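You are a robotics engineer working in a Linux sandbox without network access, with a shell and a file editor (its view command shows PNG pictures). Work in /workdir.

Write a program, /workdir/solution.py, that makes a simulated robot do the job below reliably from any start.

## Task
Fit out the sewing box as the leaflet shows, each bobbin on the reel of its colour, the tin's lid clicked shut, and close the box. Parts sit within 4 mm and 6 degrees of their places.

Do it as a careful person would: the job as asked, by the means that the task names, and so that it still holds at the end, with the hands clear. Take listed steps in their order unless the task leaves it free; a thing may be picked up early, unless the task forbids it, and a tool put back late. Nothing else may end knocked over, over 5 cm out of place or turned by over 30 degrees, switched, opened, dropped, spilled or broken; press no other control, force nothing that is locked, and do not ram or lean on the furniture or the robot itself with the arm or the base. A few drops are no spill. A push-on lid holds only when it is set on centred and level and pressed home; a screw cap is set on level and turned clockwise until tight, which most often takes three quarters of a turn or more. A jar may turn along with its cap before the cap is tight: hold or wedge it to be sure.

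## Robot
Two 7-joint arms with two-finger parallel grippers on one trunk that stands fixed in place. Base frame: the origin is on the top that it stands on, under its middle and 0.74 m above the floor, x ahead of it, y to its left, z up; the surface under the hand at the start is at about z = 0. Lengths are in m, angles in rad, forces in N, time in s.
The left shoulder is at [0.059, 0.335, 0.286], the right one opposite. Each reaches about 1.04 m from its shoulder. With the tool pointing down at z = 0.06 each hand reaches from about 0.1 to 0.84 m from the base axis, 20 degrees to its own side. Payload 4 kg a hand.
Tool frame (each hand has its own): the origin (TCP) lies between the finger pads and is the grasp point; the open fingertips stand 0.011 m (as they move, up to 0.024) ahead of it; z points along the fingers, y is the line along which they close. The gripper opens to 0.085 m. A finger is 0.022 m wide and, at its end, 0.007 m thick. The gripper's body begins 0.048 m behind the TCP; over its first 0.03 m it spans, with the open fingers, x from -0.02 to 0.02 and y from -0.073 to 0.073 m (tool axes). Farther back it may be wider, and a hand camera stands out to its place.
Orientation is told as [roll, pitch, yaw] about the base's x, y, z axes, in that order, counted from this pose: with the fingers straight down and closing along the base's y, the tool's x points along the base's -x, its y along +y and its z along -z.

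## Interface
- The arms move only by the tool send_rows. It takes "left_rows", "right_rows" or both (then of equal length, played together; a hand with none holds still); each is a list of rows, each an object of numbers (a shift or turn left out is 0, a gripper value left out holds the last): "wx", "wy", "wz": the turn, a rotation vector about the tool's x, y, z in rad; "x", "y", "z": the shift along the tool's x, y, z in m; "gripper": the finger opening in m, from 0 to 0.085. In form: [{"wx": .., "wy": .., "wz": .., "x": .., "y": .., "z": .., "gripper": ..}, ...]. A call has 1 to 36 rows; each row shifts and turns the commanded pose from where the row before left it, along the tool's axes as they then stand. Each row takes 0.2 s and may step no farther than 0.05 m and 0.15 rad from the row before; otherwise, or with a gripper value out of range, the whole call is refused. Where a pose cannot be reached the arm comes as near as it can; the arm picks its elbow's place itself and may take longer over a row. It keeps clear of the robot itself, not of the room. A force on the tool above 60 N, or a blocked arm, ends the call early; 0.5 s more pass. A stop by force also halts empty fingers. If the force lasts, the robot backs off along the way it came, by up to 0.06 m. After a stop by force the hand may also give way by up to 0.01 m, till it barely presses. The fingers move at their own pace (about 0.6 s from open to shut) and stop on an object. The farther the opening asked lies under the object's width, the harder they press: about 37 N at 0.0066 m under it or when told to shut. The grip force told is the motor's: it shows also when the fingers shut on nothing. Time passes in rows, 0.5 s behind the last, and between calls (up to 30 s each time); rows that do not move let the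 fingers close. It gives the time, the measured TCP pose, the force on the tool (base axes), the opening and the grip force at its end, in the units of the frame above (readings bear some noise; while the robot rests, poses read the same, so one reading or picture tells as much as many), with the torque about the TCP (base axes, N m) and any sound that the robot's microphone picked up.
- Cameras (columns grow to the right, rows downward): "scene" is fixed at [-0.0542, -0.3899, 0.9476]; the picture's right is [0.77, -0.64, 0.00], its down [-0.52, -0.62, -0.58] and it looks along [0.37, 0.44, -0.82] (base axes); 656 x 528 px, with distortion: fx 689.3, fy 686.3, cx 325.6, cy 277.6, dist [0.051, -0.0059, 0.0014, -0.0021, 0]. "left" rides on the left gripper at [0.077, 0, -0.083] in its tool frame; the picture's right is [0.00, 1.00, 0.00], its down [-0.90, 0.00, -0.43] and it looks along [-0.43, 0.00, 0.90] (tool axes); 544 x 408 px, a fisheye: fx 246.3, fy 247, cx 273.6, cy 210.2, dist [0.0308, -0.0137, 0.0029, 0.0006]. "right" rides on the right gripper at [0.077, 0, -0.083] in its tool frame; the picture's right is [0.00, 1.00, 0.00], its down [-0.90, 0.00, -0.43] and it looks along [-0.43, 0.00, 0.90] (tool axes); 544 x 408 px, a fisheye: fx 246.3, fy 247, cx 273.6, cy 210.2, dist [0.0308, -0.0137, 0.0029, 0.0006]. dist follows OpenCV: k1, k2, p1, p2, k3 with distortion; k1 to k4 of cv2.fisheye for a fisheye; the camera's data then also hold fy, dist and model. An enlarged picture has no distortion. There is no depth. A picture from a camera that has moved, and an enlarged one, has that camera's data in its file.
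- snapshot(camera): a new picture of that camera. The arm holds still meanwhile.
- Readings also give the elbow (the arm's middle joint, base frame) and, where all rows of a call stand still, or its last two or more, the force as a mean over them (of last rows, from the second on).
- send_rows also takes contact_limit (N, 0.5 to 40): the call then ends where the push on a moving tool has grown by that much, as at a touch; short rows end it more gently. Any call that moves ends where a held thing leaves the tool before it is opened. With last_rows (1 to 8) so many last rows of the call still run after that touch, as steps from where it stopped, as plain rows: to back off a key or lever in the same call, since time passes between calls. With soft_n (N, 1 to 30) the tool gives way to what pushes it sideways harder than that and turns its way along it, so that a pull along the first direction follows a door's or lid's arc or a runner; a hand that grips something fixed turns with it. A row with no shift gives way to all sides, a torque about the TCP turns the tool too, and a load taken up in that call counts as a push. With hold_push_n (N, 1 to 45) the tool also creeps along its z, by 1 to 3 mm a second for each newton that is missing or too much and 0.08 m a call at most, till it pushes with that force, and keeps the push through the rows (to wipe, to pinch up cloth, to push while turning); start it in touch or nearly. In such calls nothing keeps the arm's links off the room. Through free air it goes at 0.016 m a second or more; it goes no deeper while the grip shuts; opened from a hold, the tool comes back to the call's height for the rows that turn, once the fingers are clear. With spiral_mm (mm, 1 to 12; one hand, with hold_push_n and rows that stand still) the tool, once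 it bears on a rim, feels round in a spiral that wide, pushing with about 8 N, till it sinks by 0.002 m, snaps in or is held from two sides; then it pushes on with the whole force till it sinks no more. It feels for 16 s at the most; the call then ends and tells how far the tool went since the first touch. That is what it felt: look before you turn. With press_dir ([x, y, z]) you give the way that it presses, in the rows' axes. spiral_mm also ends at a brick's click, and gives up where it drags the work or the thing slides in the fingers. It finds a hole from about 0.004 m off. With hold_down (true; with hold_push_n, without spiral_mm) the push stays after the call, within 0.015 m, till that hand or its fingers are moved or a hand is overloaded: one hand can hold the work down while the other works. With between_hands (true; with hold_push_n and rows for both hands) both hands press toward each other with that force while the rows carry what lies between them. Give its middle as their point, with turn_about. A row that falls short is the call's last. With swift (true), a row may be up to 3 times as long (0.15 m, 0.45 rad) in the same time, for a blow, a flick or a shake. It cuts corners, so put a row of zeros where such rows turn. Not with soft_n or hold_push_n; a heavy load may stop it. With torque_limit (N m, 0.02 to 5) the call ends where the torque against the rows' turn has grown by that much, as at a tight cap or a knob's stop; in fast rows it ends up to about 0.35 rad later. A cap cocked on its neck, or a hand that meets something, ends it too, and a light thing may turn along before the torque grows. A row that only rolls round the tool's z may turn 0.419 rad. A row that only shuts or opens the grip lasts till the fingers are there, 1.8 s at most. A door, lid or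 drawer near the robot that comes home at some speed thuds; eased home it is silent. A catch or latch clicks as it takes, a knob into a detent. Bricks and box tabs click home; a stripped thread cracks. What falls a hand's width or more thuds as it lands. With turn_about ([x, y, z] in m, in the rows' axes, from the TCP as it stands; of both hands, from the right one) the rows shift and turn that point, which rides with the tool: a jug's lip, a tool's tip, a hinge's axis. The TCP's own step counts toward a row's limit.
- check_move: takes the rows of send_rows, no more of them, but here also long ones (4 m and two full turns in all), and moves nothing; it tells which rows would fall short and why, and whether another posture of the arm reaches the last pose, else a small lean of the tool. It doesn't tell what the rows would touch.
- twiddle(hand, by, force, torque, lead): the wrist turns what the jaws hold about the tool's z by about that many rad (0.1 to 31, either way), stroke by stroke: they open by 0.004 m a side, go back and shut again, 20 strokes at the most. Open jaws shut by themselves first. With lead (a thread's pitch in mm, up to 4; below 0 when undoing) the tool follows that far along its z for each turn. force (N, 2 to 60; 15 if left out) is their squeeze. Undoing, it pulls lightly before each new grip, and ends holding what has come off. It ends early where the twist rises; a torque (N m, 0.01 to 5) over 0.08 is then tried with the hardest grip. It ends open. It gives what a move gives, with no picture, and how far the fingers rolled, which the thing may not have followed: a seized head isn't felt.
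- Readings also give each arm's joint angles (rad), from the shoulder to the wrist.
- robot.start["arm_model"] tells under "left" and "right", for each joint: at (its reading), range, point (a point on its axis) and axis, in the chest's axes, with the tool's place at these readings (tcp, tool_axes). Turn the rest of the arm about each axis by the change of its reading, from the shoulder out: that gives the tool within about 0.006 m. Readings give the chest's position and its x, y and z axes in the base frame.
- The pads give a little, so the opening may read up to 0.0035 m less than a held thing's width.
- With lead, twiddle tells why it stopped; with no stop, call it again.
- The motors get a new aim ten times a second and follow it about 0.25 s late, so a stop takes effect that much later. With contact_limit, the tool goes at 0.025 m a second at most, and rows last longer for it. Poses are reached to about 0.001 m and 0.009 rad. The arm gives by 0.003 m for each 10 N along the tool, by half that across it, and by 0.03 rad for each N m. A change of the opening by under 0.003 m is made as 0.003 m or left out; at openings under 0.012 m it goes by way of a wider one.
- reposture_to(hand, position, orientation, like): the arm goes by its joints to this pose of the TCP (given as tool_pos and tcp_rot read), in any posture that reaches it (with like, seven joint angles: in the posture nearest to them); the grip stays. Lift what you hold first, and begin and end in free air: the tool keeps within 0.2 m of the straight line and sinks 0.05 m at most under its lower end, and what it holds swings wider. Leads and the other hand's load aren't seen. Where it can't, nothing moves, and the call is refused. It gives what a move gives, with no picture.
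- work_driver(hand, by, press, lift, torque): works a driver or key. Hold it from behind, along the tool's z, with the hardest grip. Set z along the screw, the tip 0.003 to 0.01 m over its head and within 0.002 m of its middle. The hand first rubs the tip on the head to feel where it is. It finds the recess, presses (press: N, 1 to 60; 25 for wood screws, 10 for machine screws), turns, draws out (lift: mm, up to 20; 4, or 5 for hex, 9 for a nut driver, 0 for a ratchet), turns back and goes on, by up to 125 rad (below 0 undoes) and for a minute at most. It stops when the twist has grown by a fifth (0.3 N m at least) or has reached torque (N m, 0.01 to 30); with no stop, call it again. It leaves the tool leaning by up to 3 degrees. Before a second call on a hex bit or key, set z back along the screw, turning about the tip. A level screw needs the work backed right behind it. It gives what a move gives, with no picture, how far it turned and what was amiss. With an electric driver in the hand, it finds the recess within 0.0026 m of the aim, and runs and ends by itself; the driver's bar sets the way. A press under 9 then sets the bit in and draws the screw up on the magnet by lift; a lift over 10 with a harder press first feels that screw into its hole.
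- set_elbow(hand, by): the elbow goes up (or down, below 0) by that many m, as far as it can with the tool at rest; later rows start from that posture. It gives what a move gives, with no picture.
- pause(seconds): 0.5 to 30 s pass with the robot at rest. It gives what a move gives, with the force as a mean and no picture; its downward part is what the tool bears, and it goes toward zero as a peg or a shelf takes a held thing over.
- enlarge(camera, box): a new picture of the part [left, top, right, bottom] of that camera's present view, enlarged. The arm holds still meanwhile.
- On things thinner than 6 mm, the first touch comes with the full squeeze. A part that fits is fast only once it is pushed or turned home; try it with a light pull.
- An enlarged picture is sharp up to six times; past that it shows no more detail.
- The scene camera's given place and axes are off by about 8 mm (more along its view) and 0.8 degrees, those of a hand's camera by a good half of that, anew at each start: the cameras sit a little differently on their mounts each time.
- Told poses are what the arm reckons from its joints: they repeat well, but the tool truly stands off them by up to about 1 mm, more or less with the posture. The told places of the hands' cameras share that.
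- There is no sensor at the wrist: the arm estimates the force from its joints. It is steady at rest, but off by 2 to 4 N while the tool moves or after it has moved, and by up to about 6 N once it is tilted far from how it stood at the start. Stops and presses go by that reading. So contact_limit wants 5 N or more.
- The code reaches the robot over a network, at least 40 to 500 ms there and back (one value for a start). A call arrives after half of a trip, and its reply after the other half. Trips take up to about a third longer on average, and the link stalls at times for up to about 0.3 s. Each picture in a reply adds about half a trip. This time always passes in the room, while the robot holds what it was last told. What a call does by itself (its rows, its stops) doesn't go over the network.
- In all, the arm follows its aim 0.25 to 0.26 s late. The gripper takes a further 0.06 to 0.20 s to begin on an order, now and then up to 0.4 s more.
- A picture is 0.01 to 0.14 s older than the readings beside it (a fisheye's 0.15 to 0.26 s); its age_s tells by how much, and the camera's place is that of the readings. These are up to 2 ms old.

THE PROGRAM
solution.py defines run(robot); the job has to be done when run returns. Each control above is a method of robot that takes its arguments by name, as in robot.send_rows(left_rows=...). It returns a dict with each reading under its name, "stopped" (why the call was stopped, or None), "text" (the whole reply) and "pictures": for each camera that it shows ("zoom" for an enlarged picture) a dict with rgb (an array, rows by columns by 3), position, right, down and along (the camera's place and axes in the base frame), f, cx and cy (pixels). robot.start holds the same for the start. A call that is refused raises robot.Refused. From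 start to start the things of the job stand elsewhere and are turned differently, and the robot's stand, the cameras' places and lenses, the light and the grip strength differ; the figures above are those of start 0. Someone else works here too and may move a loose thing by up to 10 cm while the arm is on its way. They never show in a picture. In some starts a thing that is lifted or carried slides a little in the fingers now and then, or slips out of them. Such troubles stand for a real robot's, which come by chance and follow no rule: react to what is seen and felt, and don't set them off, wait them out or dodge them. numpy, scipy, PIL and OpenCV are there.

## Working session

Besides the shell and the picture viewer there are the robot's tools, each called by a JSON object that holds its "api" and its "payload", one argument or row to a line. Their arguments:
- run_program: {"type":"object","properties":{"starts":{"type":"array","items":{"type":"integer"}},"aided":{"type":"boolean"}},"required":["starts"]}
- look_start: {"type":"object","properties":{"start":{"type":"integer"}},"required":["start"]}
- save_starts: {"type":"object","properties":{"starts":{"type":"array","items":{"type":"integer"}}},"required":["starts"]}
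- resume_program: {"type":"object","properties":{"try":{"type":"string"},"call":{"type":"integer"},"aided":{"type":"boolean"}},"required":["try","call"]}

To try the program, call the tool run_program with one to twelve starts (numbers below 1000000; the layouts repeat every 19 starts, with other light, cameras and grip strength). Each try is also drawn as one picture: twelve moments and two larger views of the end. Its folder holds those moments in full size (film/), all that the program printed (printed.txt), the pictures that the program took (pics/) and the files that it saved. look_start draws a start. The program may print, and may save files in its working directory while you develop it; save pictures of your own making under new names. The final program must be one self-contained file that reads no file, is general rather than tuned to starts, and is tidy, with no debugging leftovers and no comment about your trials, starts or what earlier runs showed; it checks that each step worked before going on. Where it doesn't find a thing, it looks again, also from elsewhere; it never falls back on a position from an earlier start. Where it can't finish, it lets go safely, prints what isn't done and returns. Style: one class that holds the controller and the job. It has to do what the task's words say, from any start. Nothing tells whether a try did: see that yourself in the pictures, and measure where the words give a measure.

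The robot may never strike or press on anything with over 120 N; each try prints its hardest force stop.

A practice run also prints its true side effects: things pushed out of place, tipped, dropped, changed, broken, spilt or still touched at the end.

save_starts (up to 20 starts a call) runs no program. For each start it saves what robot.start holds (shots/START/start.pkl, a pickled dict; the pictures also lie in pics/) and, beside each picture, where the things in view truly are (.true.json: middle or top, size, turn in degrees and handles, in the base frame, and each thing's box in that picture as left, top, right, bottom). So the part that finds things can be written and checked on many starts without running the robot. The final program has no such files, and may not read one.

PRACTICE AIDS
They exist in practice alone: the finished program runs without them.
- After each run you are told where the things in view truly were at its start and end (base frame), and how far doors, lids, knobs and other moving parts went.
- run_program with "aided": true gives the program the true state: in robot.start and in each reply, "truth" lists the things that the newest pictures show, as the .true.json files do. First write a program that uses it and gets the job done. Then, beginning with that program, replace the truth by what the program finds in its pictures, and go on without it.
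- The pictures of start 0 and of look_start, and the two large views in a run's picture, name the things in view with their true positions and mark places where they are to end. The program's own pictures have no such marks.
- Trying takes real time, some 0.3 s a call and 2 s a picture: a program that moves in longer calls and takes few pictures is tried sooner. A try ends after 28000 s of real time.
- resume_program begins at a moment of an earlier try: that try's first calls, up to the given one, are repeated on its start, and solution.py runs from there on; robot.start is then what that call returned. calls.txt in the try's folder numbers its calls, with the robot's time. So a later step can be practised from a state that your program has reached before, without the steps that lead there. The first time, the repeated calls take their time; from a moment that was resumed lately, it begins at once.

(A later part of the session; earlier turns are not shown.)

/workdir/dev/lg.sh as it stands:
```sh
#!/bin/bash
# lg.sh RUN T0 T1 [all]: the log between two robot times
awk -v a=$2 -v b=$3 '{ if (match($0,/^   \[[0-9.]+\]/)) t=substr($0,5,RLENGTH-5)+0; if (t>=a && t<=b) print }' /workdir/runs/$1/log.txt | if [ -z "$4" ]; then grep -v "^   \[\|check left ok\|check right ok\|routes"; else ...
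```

{"api": "run_program", "payload": {
  "starts": [18,19,21,22,23,24,26,27,29,30,31,3]
}}

```text
start 18: the program did not end by itself; ended at 126 s after 95 calls; force stops 0; side effects: none; picture: runs/021_start18/film.png
truly, at the start (base frame, m): sewing box middle [0.271, 0.202, 0.018], turned -89.0 degrees; long divider middle [0.442, 0.455, 0.026], turned -88.0 degrees; short divider middle [0.408, 0.454, 0.026], turned -88.0 degrees; short divider middle [0.374, 0.453, 0.026], turned -88.0 degrees; peg rail middle [0.352, -0.069, 0.034], turned -92.0 degrees; cotton reel middle [0.431, 0.059, 0.022], turned -123.0 degrees; full bobbin middle [0.413, -0.224, 0.006], turned 1.0 degrees; cotton reel middle [0.203, -0.162, 0.022], turned -55.0 degrees; full bobbin middle [0.03, -0.089, 0.006], turned -162.0 degrees; cotton reel middle [0.251, -0.002, 0.022], turned -49.0 degrees; full bobbin middle [0.207, -0.067, 0.006], turned 28.0 degrees; cotton reel middle [0.161, -0.032, 0.022], turned 5.0 degrees; full bobbin middle [0.611, -0.13, 0.006], turned -180.0 degrees; cotton reel middle [0.278, -0.233, 0.022], turned 52.0 degrees; full bobbin middle [0.077, 0.071, 0.006], turned -56.0 degrees; felt pincushion middle [0.447, 0.231, 0.018], turned -31.0 degrees
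truly, at the end (base frame, m): sewing box middle [0.271, 0.202, 0.018], turned -89.0 degrees; long divider middle [0.442, 0.455, 0.026], turned -88.0 degrees; short divider middle [0.408, 0.454, 0.026], turned -88.0 degrees; short divider middle [0.374, 0.453, 0.026], turned -88.0 degrees; peg rail middle [0.352, -0.069, 0.034], turned -92.0 degrees; cotton reel middle [0.431, 0.059, 0.022], turned -123.0 degrees; full bobbin middle [0.413, -0.224, 0.006], turned 1.0 degrees; cotton reel middle [0.203, -0.162, 0.022], turned -55.0 degrees; full bobbin middle [0.03, -0.089, 0.006], turned -162.0 degrees; cotton reel middle [0.251, -0.002, 0.022], turned -49.0 degrees; full bobbin middle [0.207, -0.067, 0.006], turned 28.0 degrees; cotton reel middle [0.161, -0.032, 0.022], turned 5.0 degrees; full bobbin middle [0.611, -0.13, 0.006], turned -180.0 degrees; cotton reel middle [0.278, -0.233, 0.022], turned 52.0 degrees; full bobbin middle [0.077, 0.071, 0.006], turned -56.0 degrees; felt pincushion middle [0.447, 0.231, 0.018], turned -31.0 degrees

start 19: the program did not end by itself; ended at 141 s after 95 calls; force stops 0; side effects: none; picture: runs/021_start19/film.png
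truly, at the start (base frame, m): sewing box middle [0.285, 0.185, 0.018], turned -90.0 degrees; long divider middle [0.484, 0.49, 0.026], turned -87.0 degrees; short divider middle [0.45, 0.488, 0.026], turned -87.0 degrees; short divider middle [0.416, 0.486, 0.026], turned -87.0 degrees; peg rail middle [0.357, -0.114, 0.034], turned -93.0 degrees; cotton reel middle [0.433, -0.042, 0.022], turned 144.0 degrees; full bobbin middle [0.287, -0.342, 0.006], turned -38.0 degrees; cotton reel middle [0.425, 0.159, 0.022], turned -18.0 degrees; full bobbin middle [0.13, -0.125, 0.006], turned -11.0 degrees; cotton reel middle [0.244, -0.145, 0.022], turned -136.0 degrees; full bobbin middle [0.229, 0.01, 0.006], turned 88.0 degrees; cotton reel middle [0.109, 0.167, 0.022], turned -173.0 degrees; full bobbin middle [0.455, -0.102, 0.006], turned 33.0 degrees; cotton reel middle [0.43, 0.107, 0.022], turned 127.0 degrees; full bobbin middle [0.28, 0.351, 0.006], turned -77.0 degrees; felt pincushion middle [0.434, 0.356, 0.018], turned -89.0 degrees
truly, at the end (base frame, m): sewing box middle [0.285, 0.185, 0.018], turned -90.0 degrees; long divider middle [0.484, 0.49, 0.026], turned -87.0 degrees; short divider middle [0.45, 0.488, 0.026], turned -87.0 degrees; short divider middle [0.416, 0.486, 0.026], turned -87.0 degrees; peg rail middle [0.357, -0.114, 0.034], turned -93.0 degrees; cotton reel middle [0.433, -0.042, 0.022], turned 144.0 degrees; full bobbin middle [0.287, -0.342, 0.006], turned -38.0 degrees; cotton reel middle [0.425, 0.159, 0.022], turned -18.0 degrees; full bobbin middle [0.13, -0.125, 0.006], turned -11.0 degrees; cotton reel middle [0.244, -0.145, 0.022], turned -136.0 degrees; full bobbin middle [0.229, 0.01, 0.006], turned 88.0 degrees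; cotton reel middle [0.109, 0.167, 0.022], turned -173.0 degrees; full bobbin middle [0.455, -0.102, 0.006], turned 33.0 degrees; cotton reel middle [0.43, 0.107, 0.022], turned 127.0 degrees; full bobbin middle [0.28, 0.351, 0.006], turned -77.0 degrees; felt pincushion middle [0.434, 0.356, 0.018], turned -89.0 degrees

start 21: the program did not end by itself; ended at 132 s after 95 calls; force stops 0; side effects: none; picture: runs/021_start21/film.png
truly, at the start (base frame, m): sewing box middle [0.28, 0.189, 0.018], turned -94.0 degrees; long divider middle [0.437, 0.501, 0.026], turned -98.0 degrees; short divider middle [0.403, 0.506, 0.026], turned -98.0 degrees; short divider middle [0.369, 0.511, 0.026], turned -98.0 degrees; peg rail middle [0.361, -0.123, 0.034], turned -88.0 degrees; cotton reel middle [0.223, -0.085, 0.022], turned 49.0 degrees; full bobbin middle [0.113, 0.19, 0.006], turned 38.0 degrees; cotton reel middle [0.445, 0.225, 0.022], turned -52.0 degrees; full bobbin middle [0.16, -0.182, 0.006], turned 87.0 degrees; cotton reel middle [0.095, -0.047, 0.022], turned 157.0 degrees; full bobbin middle [0.502, -0.045, 0.006], turned 161.0 degrees; cotton reel middle [0.43, 0.066, 0.022], turned 100.0 degrees; full bobbin middle [0.055, -0.119, 0.006], turned 28.0 degrees; cotton reel middle [0.451, -0.083, 0.022], turned 21.0 degrees; full bobbin middle [0.255, -0.037, 0.006], turned 165.0 degrees; felt pincushion middle [0.488, 0.133, 0.018], turned -80.0 degrees
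truly, at the end (base frame, m): sewing box middle [0.28, 0.189, 0.018], turned -94.0 degrees; long divider middle [0.437, 0.501, 0.026], turned -98.0 degrees; short divider middle [0.403, 0.506, 0.026], turned -98.0 degrees; short divider middle [0.369, 0.511, 0.026], turned -98.0 degrees; peg rail middle [0.361, -0.123, 0.034], turned -88.0 degrees; cotton reel middle [0.223, -0.085, 0.022], turned 49.0 degrees; full bobbin middle [0.113, 0.19, 0.006], turned 38.0 degrees; cotton reel middle [0.445, 0.225, 0.022], turned -52.0 degrees; full bobbin middle [0.16, -0.182, 0.006], turned 87.0 degrees; cotton reel middle [0.095, -0.047, 0.022], turned 157.0 degrees; full bobbin middle [0.502, -0.045, 0.006], turned 161.0 degrees; cotton reel middle [0.43, 0.066, 0.022], turned 100.0 degrees; full bobbin middle [0.055, -0.119, 0.006], turned 28.0 degrees; cotton reel middle [0.451, -0.083, 0.022], turned 21.0 degrees; full bobbin middle [0.255, -0.037, 0.006], turned 165.0 degrees; felt pincushion middle [0.488, 0.133, 0.018], turned -80.0 degrees

start 22: the program did not end by itself; ended at 132 s after 95 calls; force stops 0; side effects: none; picture: runs/021_start22/film.png
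truly, at the start (base frame, m): sewing box middle [0.285, 0.185, 0.018], turned -90.0 degrees; long divider middle [0.507, 0.425, 0.026], turned -91.0 degrees; short divider middle [0.473, 0.425, 0.026], turned -91.0 degrees; short divider middle [0.439, 0.426, 0.026], turned -91.0 degrees; peg rail middle [0.33, -0.091, 0.034], turned -90.0 degrees; cotton reel middle [0.113, 0.163, 0.022], turned 53.0 degrees; full bobbin middle [0.263, -0.142, 0.006], turned 143.0 degrees; cotton reel middle [0.418, 0.141, 0.022], turned -37.0 degrees; full bobbin middle [0.461, -0.107, 0.006], turned -27.0 degrees; cotton reel middle [0.515, -0.182, 0.022], turned -171.0 degrees; full bobbin middle [0.196, 0.017, 0.006], turned 120.0 degrees; cotton reel middle [0.201, -0.224, 0.022], turned 54.0 degrees; full bobbin middle [0.266, -0.09, 0.006], turned -151.0 degrees; cotton reel middle [0.019, -0.174, 0.022], turned 133.0 degrees; full bobbin middle [0.165, 0.239, 0.006], turned 167.0 degrees; felt pincushion middle [0.452, 0.263, 0.018], turned -108.0 degrees
truly, at the end (base frame, m): sewing box middle [0.285, 0.185, 0.018], turned -90.0 degrees; long divider middle [0.507, 0.425, 0.026], turned -91.0 degrees; short divider middle [0.473, 0.425, 0.026], turned -91.0 degrees; short divider middle [0.439, 0.426, 0.026], turned -91.0 degrees; peg rail middle [0.33, -0.091, 0.034], turned -90.0 degrees; cotton reel middle [0.113, 0.163, 0.022], turned 53.0 degrees; full bobbin middle [0.263, -0.142, 0.006], turned 143.0 degrees; cotton reel middle [0.418, 0.141, 0.022], turned -37.0 degrees; full bobbin middle [0.461, -0.107, 0.006], turned -27.0 degrees; cotton reel middle [0.515, -0.182, 0.022], turned -171.0 degrees; full bobbin middle [0.196, 0.017, 0.006], turned 120.0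 degrees; cotton reel middle [0.201, -0.224, 0.022], turned 54.0 degrees; full bobbin middle [0.266, -0.09, 0.006], turned -151.0 degrees; cotton reel middle [0.019, -0.174, 0.022], turned 133.0 degrees; full bobbin middle [0.165, 0.239, 0.006], turned 167.0 degrees; felt pincushion middle [0.452, 0.263, 0.018], turned -108.0 degrees

start 23: the program ran to its end; ended at 4042 s after 1695 calls; force stops 0; side effects: none; picture: runs/021_start23/film.png
truly, at the start (base frame, m): sewing box middle [0.285, 0.185, 0.018], turned -90.0 degrees; long divider middle [0.455, 0.418, 0.026], turned -79.0 degrees; short divider middle [0.422, 0.412, 0.026], turned -79.0 degrees; short divider middle [0.389, 0.405, 0.026], turned -79.0 degrees; peg rail middle [0.354, -0.094, 0.034], turned -89.0 degrees; cotton reel middle [0.214, -0.135, 0.022], turned 177.0 degrees; full bobbin middle [0.141, 0.055, 0.006], turned 5.0 degrees; cotton reel middle [0.27, -0.14, 0.022], turned -154.0 degrees; full bobbin middle [0.48, 0.072, 0.006], turned 139.0 degrees; cotton reel middle [0.223, -0.2, 0.022], turned -35.0 degrees; full bobbin middle [0.175, -0.222, 0.006], turned 82.0 degrees; cotton reel middle [0.08, -0.136, 0.022], turned 62.0 degrees; full bobbin middle [0.132, -0.253, 0.006], turned -62.0 degrees; cotton reel middle [0.278, -0.235, 0.022], turned -178.0 degrees; full bobbin middle [0.1, 0.18, 0.006], turned -30.0 degrees; felt pincushion middle [0.438, 0.141, 0.018], turned -9.0 degrees
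truly, at the end (base frame, m): sewing box middle [0.289, 0.184, 0.018], turned -90.0 degrees; long divider middle [0.297, 0.184, 0.028], turned -90.0 degrees; short divider middle [0.259, 0.144, 0.028], turned 0.0 degrees; short divider middle [0.258, 0.225, 0.028], turned 0.0 degrees; peg rail middle [0.338, 0.183, 0.042], turned -90.0 degrees; cotton reel middle [0.339, 0.273, 0.038], turned -168.0 degrees; full bobbin middle [0.338, 0.273, 0.066], turned 20.0 degrees; cotton reel middle [0.339, 0.228, 0.038], turned -154.0 degrees; full bobbin middle [0.338, 0.228, 0.066], turned 139.0 degrees; cotton reel middle [0.338, 0.182, 0.038], turned 9.0 degrees; full bobbin middle [0.338, 0.183, 0.066], turned 82.0 degrees; cotton reel middle [0.337, 0.139, 0.038], turned 122.0 degrees; full bobbin middle [0.337, 0.138, 0.066], turned -154.0 degrees; cotton reel middle [0.338, 0.093, 0.038], turned -164.0 degrees; full bobbin middle [0.338, 0.093, 0.066], turned -83.0 degrees; felt pincushion middle [0.253, 0.264, 0.026], turned 81.0 degrees
At 1315 s: the thimble doesn't go home
At 1335 s: the thimble isn't where it was
At 1580 s: the thimble doesn't go home
At 1792 s: the thimble doesn't go home
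At 1810 s: the thimble isn't where it was
At 2057 s: the thimble doesn't go home
At 2080 s: the thimble isn't where it was
At 2291 s: the button tin lies where it can't be gripped
At 2417 s: the button tin lies where it can't be gripped
At 2544 s: the button tin lies where it can't be gripped
At 2670 s: the button tin lies where it can't be gripped
At 2816 s: the button tin lies where it can't be gripped
At 2961 s: the button tin lies where it can't be gripped
At 3105 s: the button tin lies where it can't be gripped
At 3250 s: the button tin lies where it can't be gripped
At 3379 s: the button tin lies where it can't be gripped
At 3506 s: the button tin lies where it can't be gripped
At 3635 s: the button tin lies where it can't be gripped
At 3767 s: the button tin lies where it can't be gripped
At 3896 s: the button tin lies where it can't be gripped
At 4042 s: the button tin lies where it can't be gripped
Not in place: button tin, tin lid, box lid

start 24: the program ran to its end; ended at 1137 s after 632 calls; force stops 0; side effects: none; picture: runs/021_start24/film.png
truly, at the start (base frame, m): sewing box middle [0.285, 0.185, 0.018], turned -90.0 degrees; long divider middle [0.482, 0.449, 0.026], turned -74.0 degrees; short divider middle [0.45, 0.439, 0.026], turned -74.0 degrees; short divider middle [0.417, 0.43, 0.026], turned -74.0 degrees; peg rail middle [0.331, -0.108, 0.034], turned -89.0 degrees; cotton reel middle [0.151, -0.017, 0.022], turned -175.0 degrees; full bobbin middle [0.141, 0.226, 0.006], turned 130.0 degrees; cotton reel middle [0.546, -0.093, 0.022], turned 111.0 degrees; full bobbin middle [0.122, -0.211, 0.006], turned 16.0 degrees; cotton reel middle [0.065, -0.117, 0.022], turned 164.0 degrees; full bobbin middle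 [0.49, 0.09, 0.006], turned -39.0 degrees; cotton reel middle [0.399, -0.217, 0.022], turned 47.0 degrees; full bobbin middle [0.112, -0.168, 0.006], turned -163.0 degrees; cotton reel middle [0.105, 0.151, 0.022], turned -75.0 degrees; full bobbin middle [0.445, 0.099, 0.006], turned 109.0 degrees; felt pincushion middle [0.57, -0.18, 0.018], turned -70.0 degrees
truly, at the end (base frame, m): sewing box middle [0.286, 0.185, 0.018], turned -90.0 degrees; long divider middle [0.293, 0.184, 0.028], turned -90.0 degrees; short divider middle [0.255, 0.225, 0.028], turned 0.0 degrees; short divider middle [0.255, 0.144, 0.028], turned 0.0 degrees; peg rail middle [0.335, 0.185, 0.042], turned -90.0 degrees; cotton reel middle [0.335, 0.275, 0.038], turned 141.0 degrees; full bobbin middle [0.334, 0.275, 0.066], turned 130.0 degrees; cotton reel middle [0.335, 0.23, 0.038], turned 80.0 degrees; full bobbin middle [0.335, 0.23, 0.066], turned -13.0 degrees; full bobbin middle [0.334, 0.185, 0.066], turned -39.0 degrees; cotton reel middle [0.336, 0.14, 0.038], turned 63.0 degrees; full bobbin middle [0.334, 0.14, 0.066], turned -163.0 degrees; cotton reel middle [0.335, 0.096, 0.038], turned -165.0 degrees; full bobbin middle [0.334, 0.095, 0.066], turned 109.0 degrees; felt pincushion middle [0.249, 0.266, 0.026], turned 5.0 degrees; steel thimble middle [0.23, 0.186, 0.019], turned -46.0 degrees
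At 512 s: the blue reel isn't between the fingers
The job is done.

start 26: the program ran to its end; ended at 1395 s after 706 calls; force stops 0; side effects: none; picture: runs/021_start26/film.png
truly, at the start (base frame, m): sewing box middle [0.315, 0.198, 0.018], turned -82.0 degrees; long divider middle [0.496, 0.454, 0.026], turned -81.0 degrees; short divider middle [0.463, 0.449, 0.026], turned -81.0 degrees; short divider middle [0.429, 0.443, 0.026], turned -81.0 degrees; peg rail middle [0.338, -0.103, 0.034], turned -88.0 degrees; cotton reel middle [0.437, -0.126, 0.022], turned -10.0 degrees; full bobbin middle [0.399, -0.065, 0.006], turned 104.0 degrees; cotton reel middle [0.164, 0.25, 0.022], turned 126.0 degrees; full bobbin middle [0.194, 0.0, 0.006], turned 162.0 degrees; cotton reel middle [0.474, -0.051, 0.022], turned 160.0 degrees; full bobbin middle [0.171, 0.089, 0.006], turned -89.0 degrees; cotton reel middle [0.09, -0.04, 0.022], turned -125.0 degrees; full bobbin middle [0.147, -0.011, 0.006], turned -146.0 degrees; cotton reel middle [0.102, 0.223, 0.022], turned 107.0 degrees; full bobbin middle [0.461, 0.19, 0.006], turned -28.0 degrees; felt pincushion middle [0.472, 0.072, 0.018], turned -51.0 degrees
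truly, at the end (base frame, m): sewing box middle [0.315, 0.199, 0.018], turned -82.0 degrees; long divider middle [0.324, 0.199, 0.028], turned -82.0 degrees; short divider middle [0.291, 0.154, 0.028], turned 8.0 degrees; short divider middle [0.28, 0.234, 0.028], turned 8.0 degrees; peg rail middle [0.363, 0.205, 0.042], turned -82.0 degrees; cotton reel middle [0.351, 0.295, 0.038], turned -2.0 degrees; full bobbin middle [0.351, 0.295, 0.066], turned 111.0 degrees; cotton reel middle [0.357, 0.251, 0.038], turned 164.0 degrees; full bobbin middle [0.358, 0.25, 0.066], turned 169.0 degrees; cotton reel middle [0.363, 0.205, 0.038], turned 153.0 degrees; full bobbin middle [0.363, 0.206, 0.066], turned -81.0 degrees; cotton reel middle [0.369, 0.161, 0.038], turned 32.0 degrees; full bobbin middle [0.369, 0.16, 0.066], turned -175.0 degrees; cotton reel middle [0.375, 0.116, 0.038], turned 69.0 degrees; full bobbin middle [0.375, 0.116, 0.066], turned -4.0 degrees; felt pincushion middle [0.267, 0.275, 0.026], turned -60.0 degrees
At 840 s: the blue bobbin isn't between the fingers
At 1154 s: the left arm was stopped: stopped in row 7 (left hand): the held thing left the tool; the commanded pose is now the measured one
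At 1156 s: the button tin has slipped out of the fingers
The job is done.

start 27: the program ran to its end; ended at 1311 s after 636 calls; force stops 0; side effects: none; picture: runs/021_start27/film.png
truly, at the start (base frame, m): sewing box middle [0.286, 0.09, 0.018], turned -88.0 degrees; long divider middle [0.486, 0.324, 0.026], turned -79.0 degrees; short divider middle [0.453, 0.318, 0.026], turned -79.0 degrees; short divider middle [0.419, 0.312, 0.026], turned -79.0 degrees; peg rail middle [0.325, -0.193, 0.034], turned -90.0 degrees; cotton reel middle [0.219, -0.181, 0.022], turned 141.0 degrees; full bobbin middle [0.127, 0.185, 0.006], turned -152.0 degrees; cotton reel middle [0.224, -0.254, 0.022], turned -123.0 degrees; full bobbin middle [0.169, -0.202, 0.006], turned -156.0 degrees; cotton reel middle [0.12, -0.074, 0.022], turned -159.0 degrees; full bobbin middle [0.402, -0.258, 0.006], turned 5.0 degrees; cotton reel middle [0.074, -0.142, 0.022], turned -74.0 degrees; full bobbin middle [0.071, 0.094, 0.006], turned -14.0 degrees; cotton reel middle [0.254, -0.33, 0.022], turned 158.0 degrees; full bobbin middle [0.15, 0.058, 0.006], turned 68.0 degrees; felt pincushion middle [0.453, 0.009, 0.018], turned -96.0 degrees
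truly, at the end (base frame, m): sewing box middle [0.287, 0.091, 0.018], turned -88.0 degrees; long divider middle [0.295, 0.091, 0.028], turned -88.0 degrees; short divider middle [0.255, 0.13, 0.028], turned 2.0 degrees; short divider middle [0.258, 0.05, 0.028], turned 2.0 degrees; peg rail middle [0.336, 0.094, 0.042], turned -89.0 degrees; cotton reel middle [0.334, 0.184, 0.038], turned 158.0 degrees; full bobbin middle [0.334, 0.184, 0.066], turned -150.0 degrees; cotton reel middle [0.334, 0.139, 0.038], turned -137.0 degrees; full bobbin middle [0.335, 0.139, 0.066], turned -155.0 degrees; cotton reel middle [0.337, 0.094, 0.038], turned -157.0 degrees; full bobbin middle [0.336, 0.094, 0.066], turned -8.0 degrees; cotton reel middle [0.338, 0.049, 0.038], turned 33.0 degrees; full bobbin middle [0.337, 0.049, 0.066], turned 32.0 degrees; cotton reel middle [0.339, 0.004, 0.038], turned 159.0 degrees; full bobbin middle [0.338, 0.004, 0.066], turned 55.0 degrees; felt pincushion middle [0.248, 0.173, 0.026], turned -109.0 degrees
At 406 s: the peg rail isn't between the fingers
The job is done.

start 29: the program ran to its end; ended at 1308 s after 615 calls; force stops 0; side effects: none; picture: runs/021_start29/film.png
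truly, at the start (base frame, m): sewing box middle [0.224, 0.161, 0.018], turned 179.0 degrees; long divider middle [0.496, 0.438, 0.026], turned -84.0 degrees; short divider middle [0.463, 0.435, 0.026], turned -84.0 degrees; short divider middle [0.429, 0.431, 0.026], turned -84.0 degrees; peg rail middle [0.322, -0.099, 0.034], turned -88.0 degrees; cotton reel middle [0.457, 0.168, 0.022], turned 74.0 degrees; full bobbin middle [0.24, -0.131, 0.006], turned 81.0 degrees; cotton reel middle [0.022, -0.199, 0.022], turned -129.0 degrees; full bobbin middle [0.479, -0.029, 0.006], turned 5.0 degrees; cotton reel middle [0.516, -0.125, 0.022], turned 110.0 degrees; full bobbin middle [0.083, -0.05, 0.006], turned -169.0 degrees; cotton reel middle [0.142, 0.007, 0.022], turned -112.0 degrees; full bobbin middle [0.225, -0.029, 0.006], turned -100.0 degrees; cotton reel middle [0.511, -0.076, 0.022], turned -86.0 degrees; full bobbin middle [0.126, -0.159, 0.006], turned -65.0 degrees; felt pincushion middle [0.464, 0.271, 0.018], turned 93.0 degrees
truly, at the end (base frame, m): sewing box middle [0.224, 0.161, 0.018], turned 179.0 degrees; long divider middle [0.224, 0.154, 0.028], turned 179.0 degrees; short divider middle [0.185, 0.192, 0.028], turned -92.0 degrees; short divider middle [0.265, 0.191, 0.028], turned -92.0 degrees; peg rail middle [0.225, 0.112, 0.042], turned -2.0 degrees; cotton reel middle [0.314, 0.109, 0.038], turned 73.0 degrees; full bobbin middle [0.315, 0.109, 0.066], turned 79.0 degrees; cotton reel middle [0.27, 0.11, 0.038], turned 125.0 degrees; full bobbin middle [0.269, 0.11, 0.066], turned 4.0 degrees; cotton reel middle [0.225, 0.113, 0.038], turned -161.0 degrees; full bobbin middle [0.224, 0.112, 0.066], turned 158.0 degrees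; cotton reel middle [0.18, 0.113, 0.038], turned 111.0 degrees; full bobbin middle [0.179, 0.114, 0.066], turned -102.0 degrees; cotton reel middle [0.135, 0.115, 0.038], turned -71.0 degrees; full bobbin middle [0.135, 0.115, 0.066], turned -111.0 degrees; felt pincushion middle [0.306, 0.197, 0.026], turned 61.0 degrees
The job is done.

start 30: the program ran to its end; ended at 1473 s after 683 calls; force stops 0; side effects: none; picture: runs/021_start30/film.png
truly, at the start (base frame, m): sewing box middle [0.253, 0.166, 0.018], turned 112.0 degrees; long divider middle [0.448, 0.433, 0.026], turned -95.0 degrees; short divider middle [0.414, 0.436, 0.026], turned -95.0 degrees; short divider middle [0.38, 0.439, 0.026], turned -95.0 degrees; peg rail middle [0.345, -0.145, 0.034], turned -90.0 degrees; cotton reel middle [0.068, -0.068, 0.022], turned -76.0 degrees; full bobbin middle [0.268, -0.215, 0.006], turned 113.0 degrees; cotton reel middle [0.431, 0.184, 0.022], turned -141.0 degrees; full bobbin middle [0.222, -0.2, 0.006], turned 175.0 degrees; cotton reel middle [0.228, -0.056, 0.022], turned -146.0 degrees; full bobbin middle [0.429, -0.105, 0.006], turned -79.0 degrees; cotton reel middle [0.235, -0.134, 0.022], turned -57.0 degrees; full bobbin middle [0.443, -0.26, 0.006], turned 1.0 degrees; cotton reel middle [0.452, 0.071, 0.022], turned 99.0 degrees; full bobbin middle [0.444, 0.123, 0.006], turned 26.0 degrees; felt pincushion middle [0.475, 0.254, 0.018], turned -97.0 degrees
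truly, at the end (base frame, m): sewing box middle [0.253, 0.166, 0.018], turned 112.0 degrees; long divider middle [0.245, 0.163, 0.028], turned -68.0 degrees; short divider middle [0.296, 0.14, 0.028], turned -159.0 degrees; short divider middle [0.267, 0.215, 0.028], turned -158.0 degrees; peg rail middle [0.208, 0.149, 0.042], turned -68.0 degrees; cotton reel middle [0.241, 0.065, 0.038], turned -99.0 degrees; full bobbin middle [0.241, 0.065, 0.066], turned 135.0 degrees; cotton reel middle [0.224, 0.107, 0.038], turned -149.0 degrees; full bobbin middle [0.224, 0.106, 0.066], turned -163.0 degrees; cotton reel middle [0.208, 0.149, 0.038], turned 146.0 degrees; full bobbin middle [0.207, 0.149, 0.066], turned -62.0 degrees; cotton reel middle [0.191, 0.191, 0.038], turned -80.0 degrees; full bobbin middle [0.191, 0.19, 0.066], turned 8.0 degrees; cotton reel middle [0.175, 0.232, 0.038], turned 91.0 degrees; full bobbin middle [0.175, 0.233, 0.066], turned 48.0 degrees; felt pincushion middle [0.316, 0.104, 0.026], turned -14.0 degrees
At 828 s: the green bobbin isn't between the fingers
At 1263 s: the tin lid doesn't sit in its place
The job is done.

start 31: the program ran to its end; ended at 1264 s after 634 calls; force stops 0; side effects: none; picture: runs/021_start31/film.png
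truly, at the start (base frame, m): sewing box middle [0.285, 0.185, 0.018], turned -90.0 degrees; long divider middle [0.493, 0.479, 0.026], turned -60.0 degrees; short divider middle [0.464, 0.462, 0.026], turned -60.0 degrees; short divider middle [0.435, 0.445, 0.026], turned -60.0 degrees; peg rail middle [0.372, -0.128, 0.034], turned -91.0 degrees; cotton reel middle [0.44, -0.205, 0.022], turned 11.0 degrees; full bobbin middle [0.096, 0.262, 0.006], turned 35.0 degrees; cotton reel middle [0.46, 0.005, 0.022], turned -74.0 degrees; full bobbin middle [0.309, -0.321, 0.006], turned -36.0 degrees; cotton reel middle [0.193, -0.168, 0.022], turned -41.0 degrees; full bobbin middle [0.196, -0.007, 0.006], turned 13.0 degrees; cotton reel middle [0.276, -0.026, 0.022], turned -135.0 degrees; full bobbin middle [0.231, -0.214, 0.006], turned 9.0 degrees; cotton reel middle [0.084, 0.092, 0.022], turned -24.0 degrees; full bobbin middle [0.421, 0.156, 0.006], turned -57.0 degrees; felt pincushion middle [0.428, 0.078, 0.018], turned -90.0 degrees
truly, at the end (base frame, m): sewing box middle [0.285, 0.185, 0.018], turned -90.0 degrees; long divider middle [0.292, 0.184, 0.028], turned -90.0 degrees; short divider middle [0.254, 0.224, 0.028], turned -1.0 degrees; short divider middle [0.254, 0.144, 0.028], turned 0.0 degrees; peg rail middle [0.332, 0.184, 0.042], turned -90.0 degrees; cotton reel middle [0.332, 0.275, 0.038], turned 11.0 degrees; full bobbin middle [0.332, 0.274, 0.066], turned 52.0 degrees; cotton reel middle [0.332, 0.23, 0.038], turned -29.0 degrees; full bobbin middle [0.332, 0.229, 0.066], turned -37.0 degrees; cotton reel middle [0.332, 0.184, 0.038], turned -27.0 degrees; full bobbin middle [0.332, 0.184, 0.066], turned 13.0 degrees; cotton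 reel middle [0.332, 0.139, 0.038], turned -68.0 degrees; full bobbin middle [0.332, 0.139, 0.066], turned 9.0 degrees; cotton reel middle [0.331, 0.094, 0.038], turned -99.0 degrees; full bobbin middle [0.331, 0.094, 0.066], turned -70.0 degrees; felt pincushion middle [0.248, 0.265, 0.026], turned -74.0 degrees
The job is done.

start 3: the program did not end by itself; ended at 140 s after 95 calls; force stops 0; side effects: none; picture: runs/021_start3/film.png
truly, at the start (base frame, m): sewing box middle [0.285, 0.185, 0.018], turned -90.0 degrees; long divider middle [0.507, 0.425, 0.026], turned -91.0 degrees; short divider middle [0.473, 0.425, 0.026], turned -91.0 degrees; short divider middle [0.439, 0.426, 0.026], turned -91.0 degrees; peg rail middle [0.33, -0.091, 0.034], turned -90.0 degrees; cotton reel middle [0.113, 0.163, 0.022], turned 53.0 degrees; full bobbin middle [0.263, -0.142, 0.006], turned 143.0 degrees; cotton reel middle [0.418, 0.141, 0.022], turned -37.0 degrees; full bobbin middle [0.461, -0.107, 0.006], turned -27.0 degrees; cotton reel middle [0.515, -0.182, 0.022], turned -171.0 degrees; full bobbin middle [0.196, 0.017, 0.006], turned 120.0 degrees; cotton reel middle [0.201, -0.224, 0.022], turned 54.0 degrees; full bobbin middle [0.266, -0.09, 0.006], turned -151.0 degrees; cotton reel middle [0.019, -0.174, 0.022], turned 133.0 degrees; full bobbin middle [0.165, 0.239, 0.006], turned 167.0 degrees; felt pincushion middle [0.452, 0.263, 0.018], turned -108.0 degrees
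truly, at the end (base frame, m): sewing box middle [0.285, 0.185, 0.018], turned -90.0 degrees; long divider middle [0.507, 0.425, 0.026], turned -91.0 degrees; short divider middle [0.473, 0.425, 0.026], turned -91.0 degrees; short divider middle [0.439, 0.426, 0.026], turned -91.0 degrees; peg rail middle [0.33, -0.091, 0.034], turned -90.0 degrees; cotton reel middle [0.113, 0.163, 0.022], turned 53.0 degrees; full bobbin middle [0.263, -0.142, 0.006], turned 143.0 degrees; cotton reel middle [0.418, 0.141, 0.022], turned -37.0 degrees; full bobbin middle [0.461, -0.107, 0.006], turned -27.0 degrees; cotton reel middle [0.515, -0.182, 0.022], turned -171.0 degrees; full bobbin middle [0.196, 0.017, 0.006], turned 120.0 degrees; cotton reel middle [0.201, -0.224, 0.022], turned 54.0 degrees; full bobbin middle [0.266, -0.09, 0.006], turned -151.0 degrees; cotton reel middle [0.019, -0.174, 0.022], turned 133.0 degrees; full bobbin middle [0.165, 0.239, 0.006], turned 167.0 degrees; felt pincushion middle [0.452, 0.263, 0.018], turned -108.0 degrees
```

```bash
cd /workdir; free -m; (dmesg 2>/dev/null | grep -i "oom\|killed" | tail -6 | cut -c1-200); cat /sys/fs/cgroup/memory.max /sys/fs/cgroup/memory.events 2>/dev/null; for r in 18 19 21 22 3; do tail -n 2 runs/021_start$r/log.txt | cut -c1-120; tail -n2 runs/021_start$r/printed.txt; done
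```

```text
               total        used        free      shared  buff/cache   available
Mem:            3984         359        3353          13         507        3625
Swap:              0           0           0
  calibrate left [-1.8 -0.7  0.3 -0.5  2.3  2.9 -0.3 -0.4 -2.8 -0.  -0.3 -3.4] [0.78 0.78 0.74 0.71 0.74 0.76 0.68 0.72 
  flat box [0.72 0.58] (array([0.2707, 0.2016]), np.float64(-89.1))
  calibrate left [-1.5 -0.7  0.2 -0.6  1.8  2.7 -0.1 -0.2 -1.3 -0.2  0.1 -1.7] [0.74 0.74 0.84 0.77 0.75 0.73 0.72 0.74 
  flat box [0.74 0.61] (array([0.2852, 0.1846]), np.float64(-90.0))
  flat box [0.75 0.6 ] (array([0.2804, 0.1877]), np.float64(-93.9))
  flat long divider [0.73] (array([0.4366, 0.4993]), np.float64(81.7))
  calibrate left [-1.4 -1.   0.2 -1.2  1.8  2.5 -0.  -0.3 -2.   0.4 -0.4 -3.4] [0.73 0.73 0.84 0.76 0.75 0.71 0.7  0.75 
  flat box [0.73 0.59] (array([0.2846, 0.1853]), np.float64(-89.9))
  flat box [0.62 0.51 0.3  0.28 0.29 0.28 0.3  0.3 ] (array([0.2854, 0.1852]), np.float64(-89.9))
  flat long divider [0.57 0.37 0.31 0.25] (array([0.5074, 0.4251]), np.float64(89.6))
```

```bash
cd /workdir && dev/lg.sh 021_start23 1200 1345 | grep -v "examined\|box \[" | head -60
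```

```text
  lower 0 [-2.6  1.1  8.6  2.   1.  -0.7]
  fit#116 thimble [ 0.4 -0.3 -1.7  0.1  4.5  0. ] [0.51] at [226.1 184.9  18.9] -89.91
  grip 0.51 0.58 [-1.   0.   4.1] [0.013 0.051 0.   ]
  SLID
  rise 13.2 [-3.7  1.3]
  fit#117 thimble [ 0.1 -0.   0.4 -0.2 -4.1  0. ] [0.39] at [225.1 185.4  55.4] -89.89
  grip 0.39 0.44 [-0.1  0.  -0.4] [-0.001 -0.004  0.   ]
  lower 13 [-0.6  0.4  6.2  0.7  3.8 -3.7]
  lower 13 [-1.3  1.1  2.7 -0.3 -0.2 -1.7]
  lower 13 [-1.6  1.5  1.4  2.7  5.8  4.3]
  lower 0 [-2.   1.5 11.5  4.7  5.8  6.3]
  lower 0 [-2.6  2.1 11.9 11.7  3.8  4.3]
  lower 0 [-2.2  1.3 12.1 -2.3  4.8  2.3]
  fit#119 thimble [ 0.2 -0.2  0.5  0.8 -2.8  0. ] [0.5] at [227.  184.6  20.1] -89.69
  grip 0.5 0.56 [-2.1  0.5 -3. ] [ 0.025  0.101 -0.   ]
  SLID
  rise 10.2 [-4.4  1.8]
  fit#120 thimble [ 0.  -0.1  0.2 -1.  -1.1  0. ] [0.37] at [225.5 185.6  52. ] -89.62
  grip 0.37 0.51 [-1.   0.  -3.7] [0.011 0.039 0.   ]
  lower 13 [-0.6  1.   3.2  0.   0.4 -2.4]
  lower 13 [-0.2  1.5  3.1  8.   0.4 -2.4]
  lower 13 [ 0.7  1.   1.7  6.   0.4 -0.4]
  lower 0 [-3.8  0.1  8.  -2.   2.4  8.6]
  lower 0 [-3.7  1.   8.2 -2.   5.4  5.6]
  lower 0 [-1.9  1.3 10.2  0.   7.4 -0.4]
  fit#122 thimble [-0.1 -0.2  1.2  0.4 -4.8  0. ] [0.46] at [228.5 184.6  17.7] -89.79
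  grip 0.46 0.56 [-0.7 -0.4 -1.1] [ 0.009  0.039 -0.   ]
  rise 10.3 [-2.1  1.4]
  fit#123 thimble [ 0.   0.4 -0.4 -0.7  0.5  0. ] [0.42] at [228.3 185.2  54. ] -89.79
  grip 0.42 0.47 [0.  0.4 0.4] [0.001 0.    0.   ]
  lower 13 [ 0.1  0.3 -0.6 -1.   6.4 -0.5]
  lower 0 [-2.2  0.8  9.2  9.   0.4  3.5]
  lower 0 [-1.9  1.4  9.4 -2.   0.4 -3.5]
  lower 0 [-2.   1.4  9.2 -2.   0.4 -1.5]
  fit#125 thimble [ 0.2 -0.3 -0.5 -0.4 -4.4  0. ] [0.43] at [227.6 184.5  18.6] -89.86
  grip 0.43 0.51 [ 3.5 -1.3  4.9] [-0.053 -0.203 -0.001]
  rise 9.2 [-2.   1.4]
  TROUBLE the thimble doesn't go home 
  fit#126 thimble [ 0.  -0.6 -0.2  0.3  0.5  0. ] [0.37] at [240.5  20.9 106.6] -167.02
  grip 0.37 0.42 [-0.6  0.1  0.2] [-0.     0.001 -0.   ]
=== thimble t=1331.0 real=2108
  plan thimble right [ 0.241  0.016  0.035  0.     0.    -1.082] [0.23  0.183 0.044 0.    0.    0.266] 1.45
  fit#127 thimble [-0.2 -0.2  0.   0.   0.  -0. ] [0.12] at [241.3  16.1   0. ] -166.97
  TROUBLE the thimble isn't where it was 
```

```bash
cd /workdir && wc -l parts/*.py && ls runs | tail -20 && free -m
```

```text
   287 parts/0_head.py
    60 parts/1_shapes.py
    74 parts/2_things.py
   150 parts/3_see.py
   340 parts/4_find.py
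   123 parts/5_move.py
   190 parts/6_plan.py
   544 parts/7_job.py
  1768 total
018_start6
019_start6
020_start1
020_start15
020_start16
020_start17
020_start3
020_start9
021_start18
021_start19
021_start21
021_start22
021_start23
021_start24
021_start26
021_start27
021_start29
021_start3
021_start30
021_start31
               total        used        free      shared  buff/cache   available
Mem:            3984         352        3369          13         497        3632
Swap:              0           0           0
```

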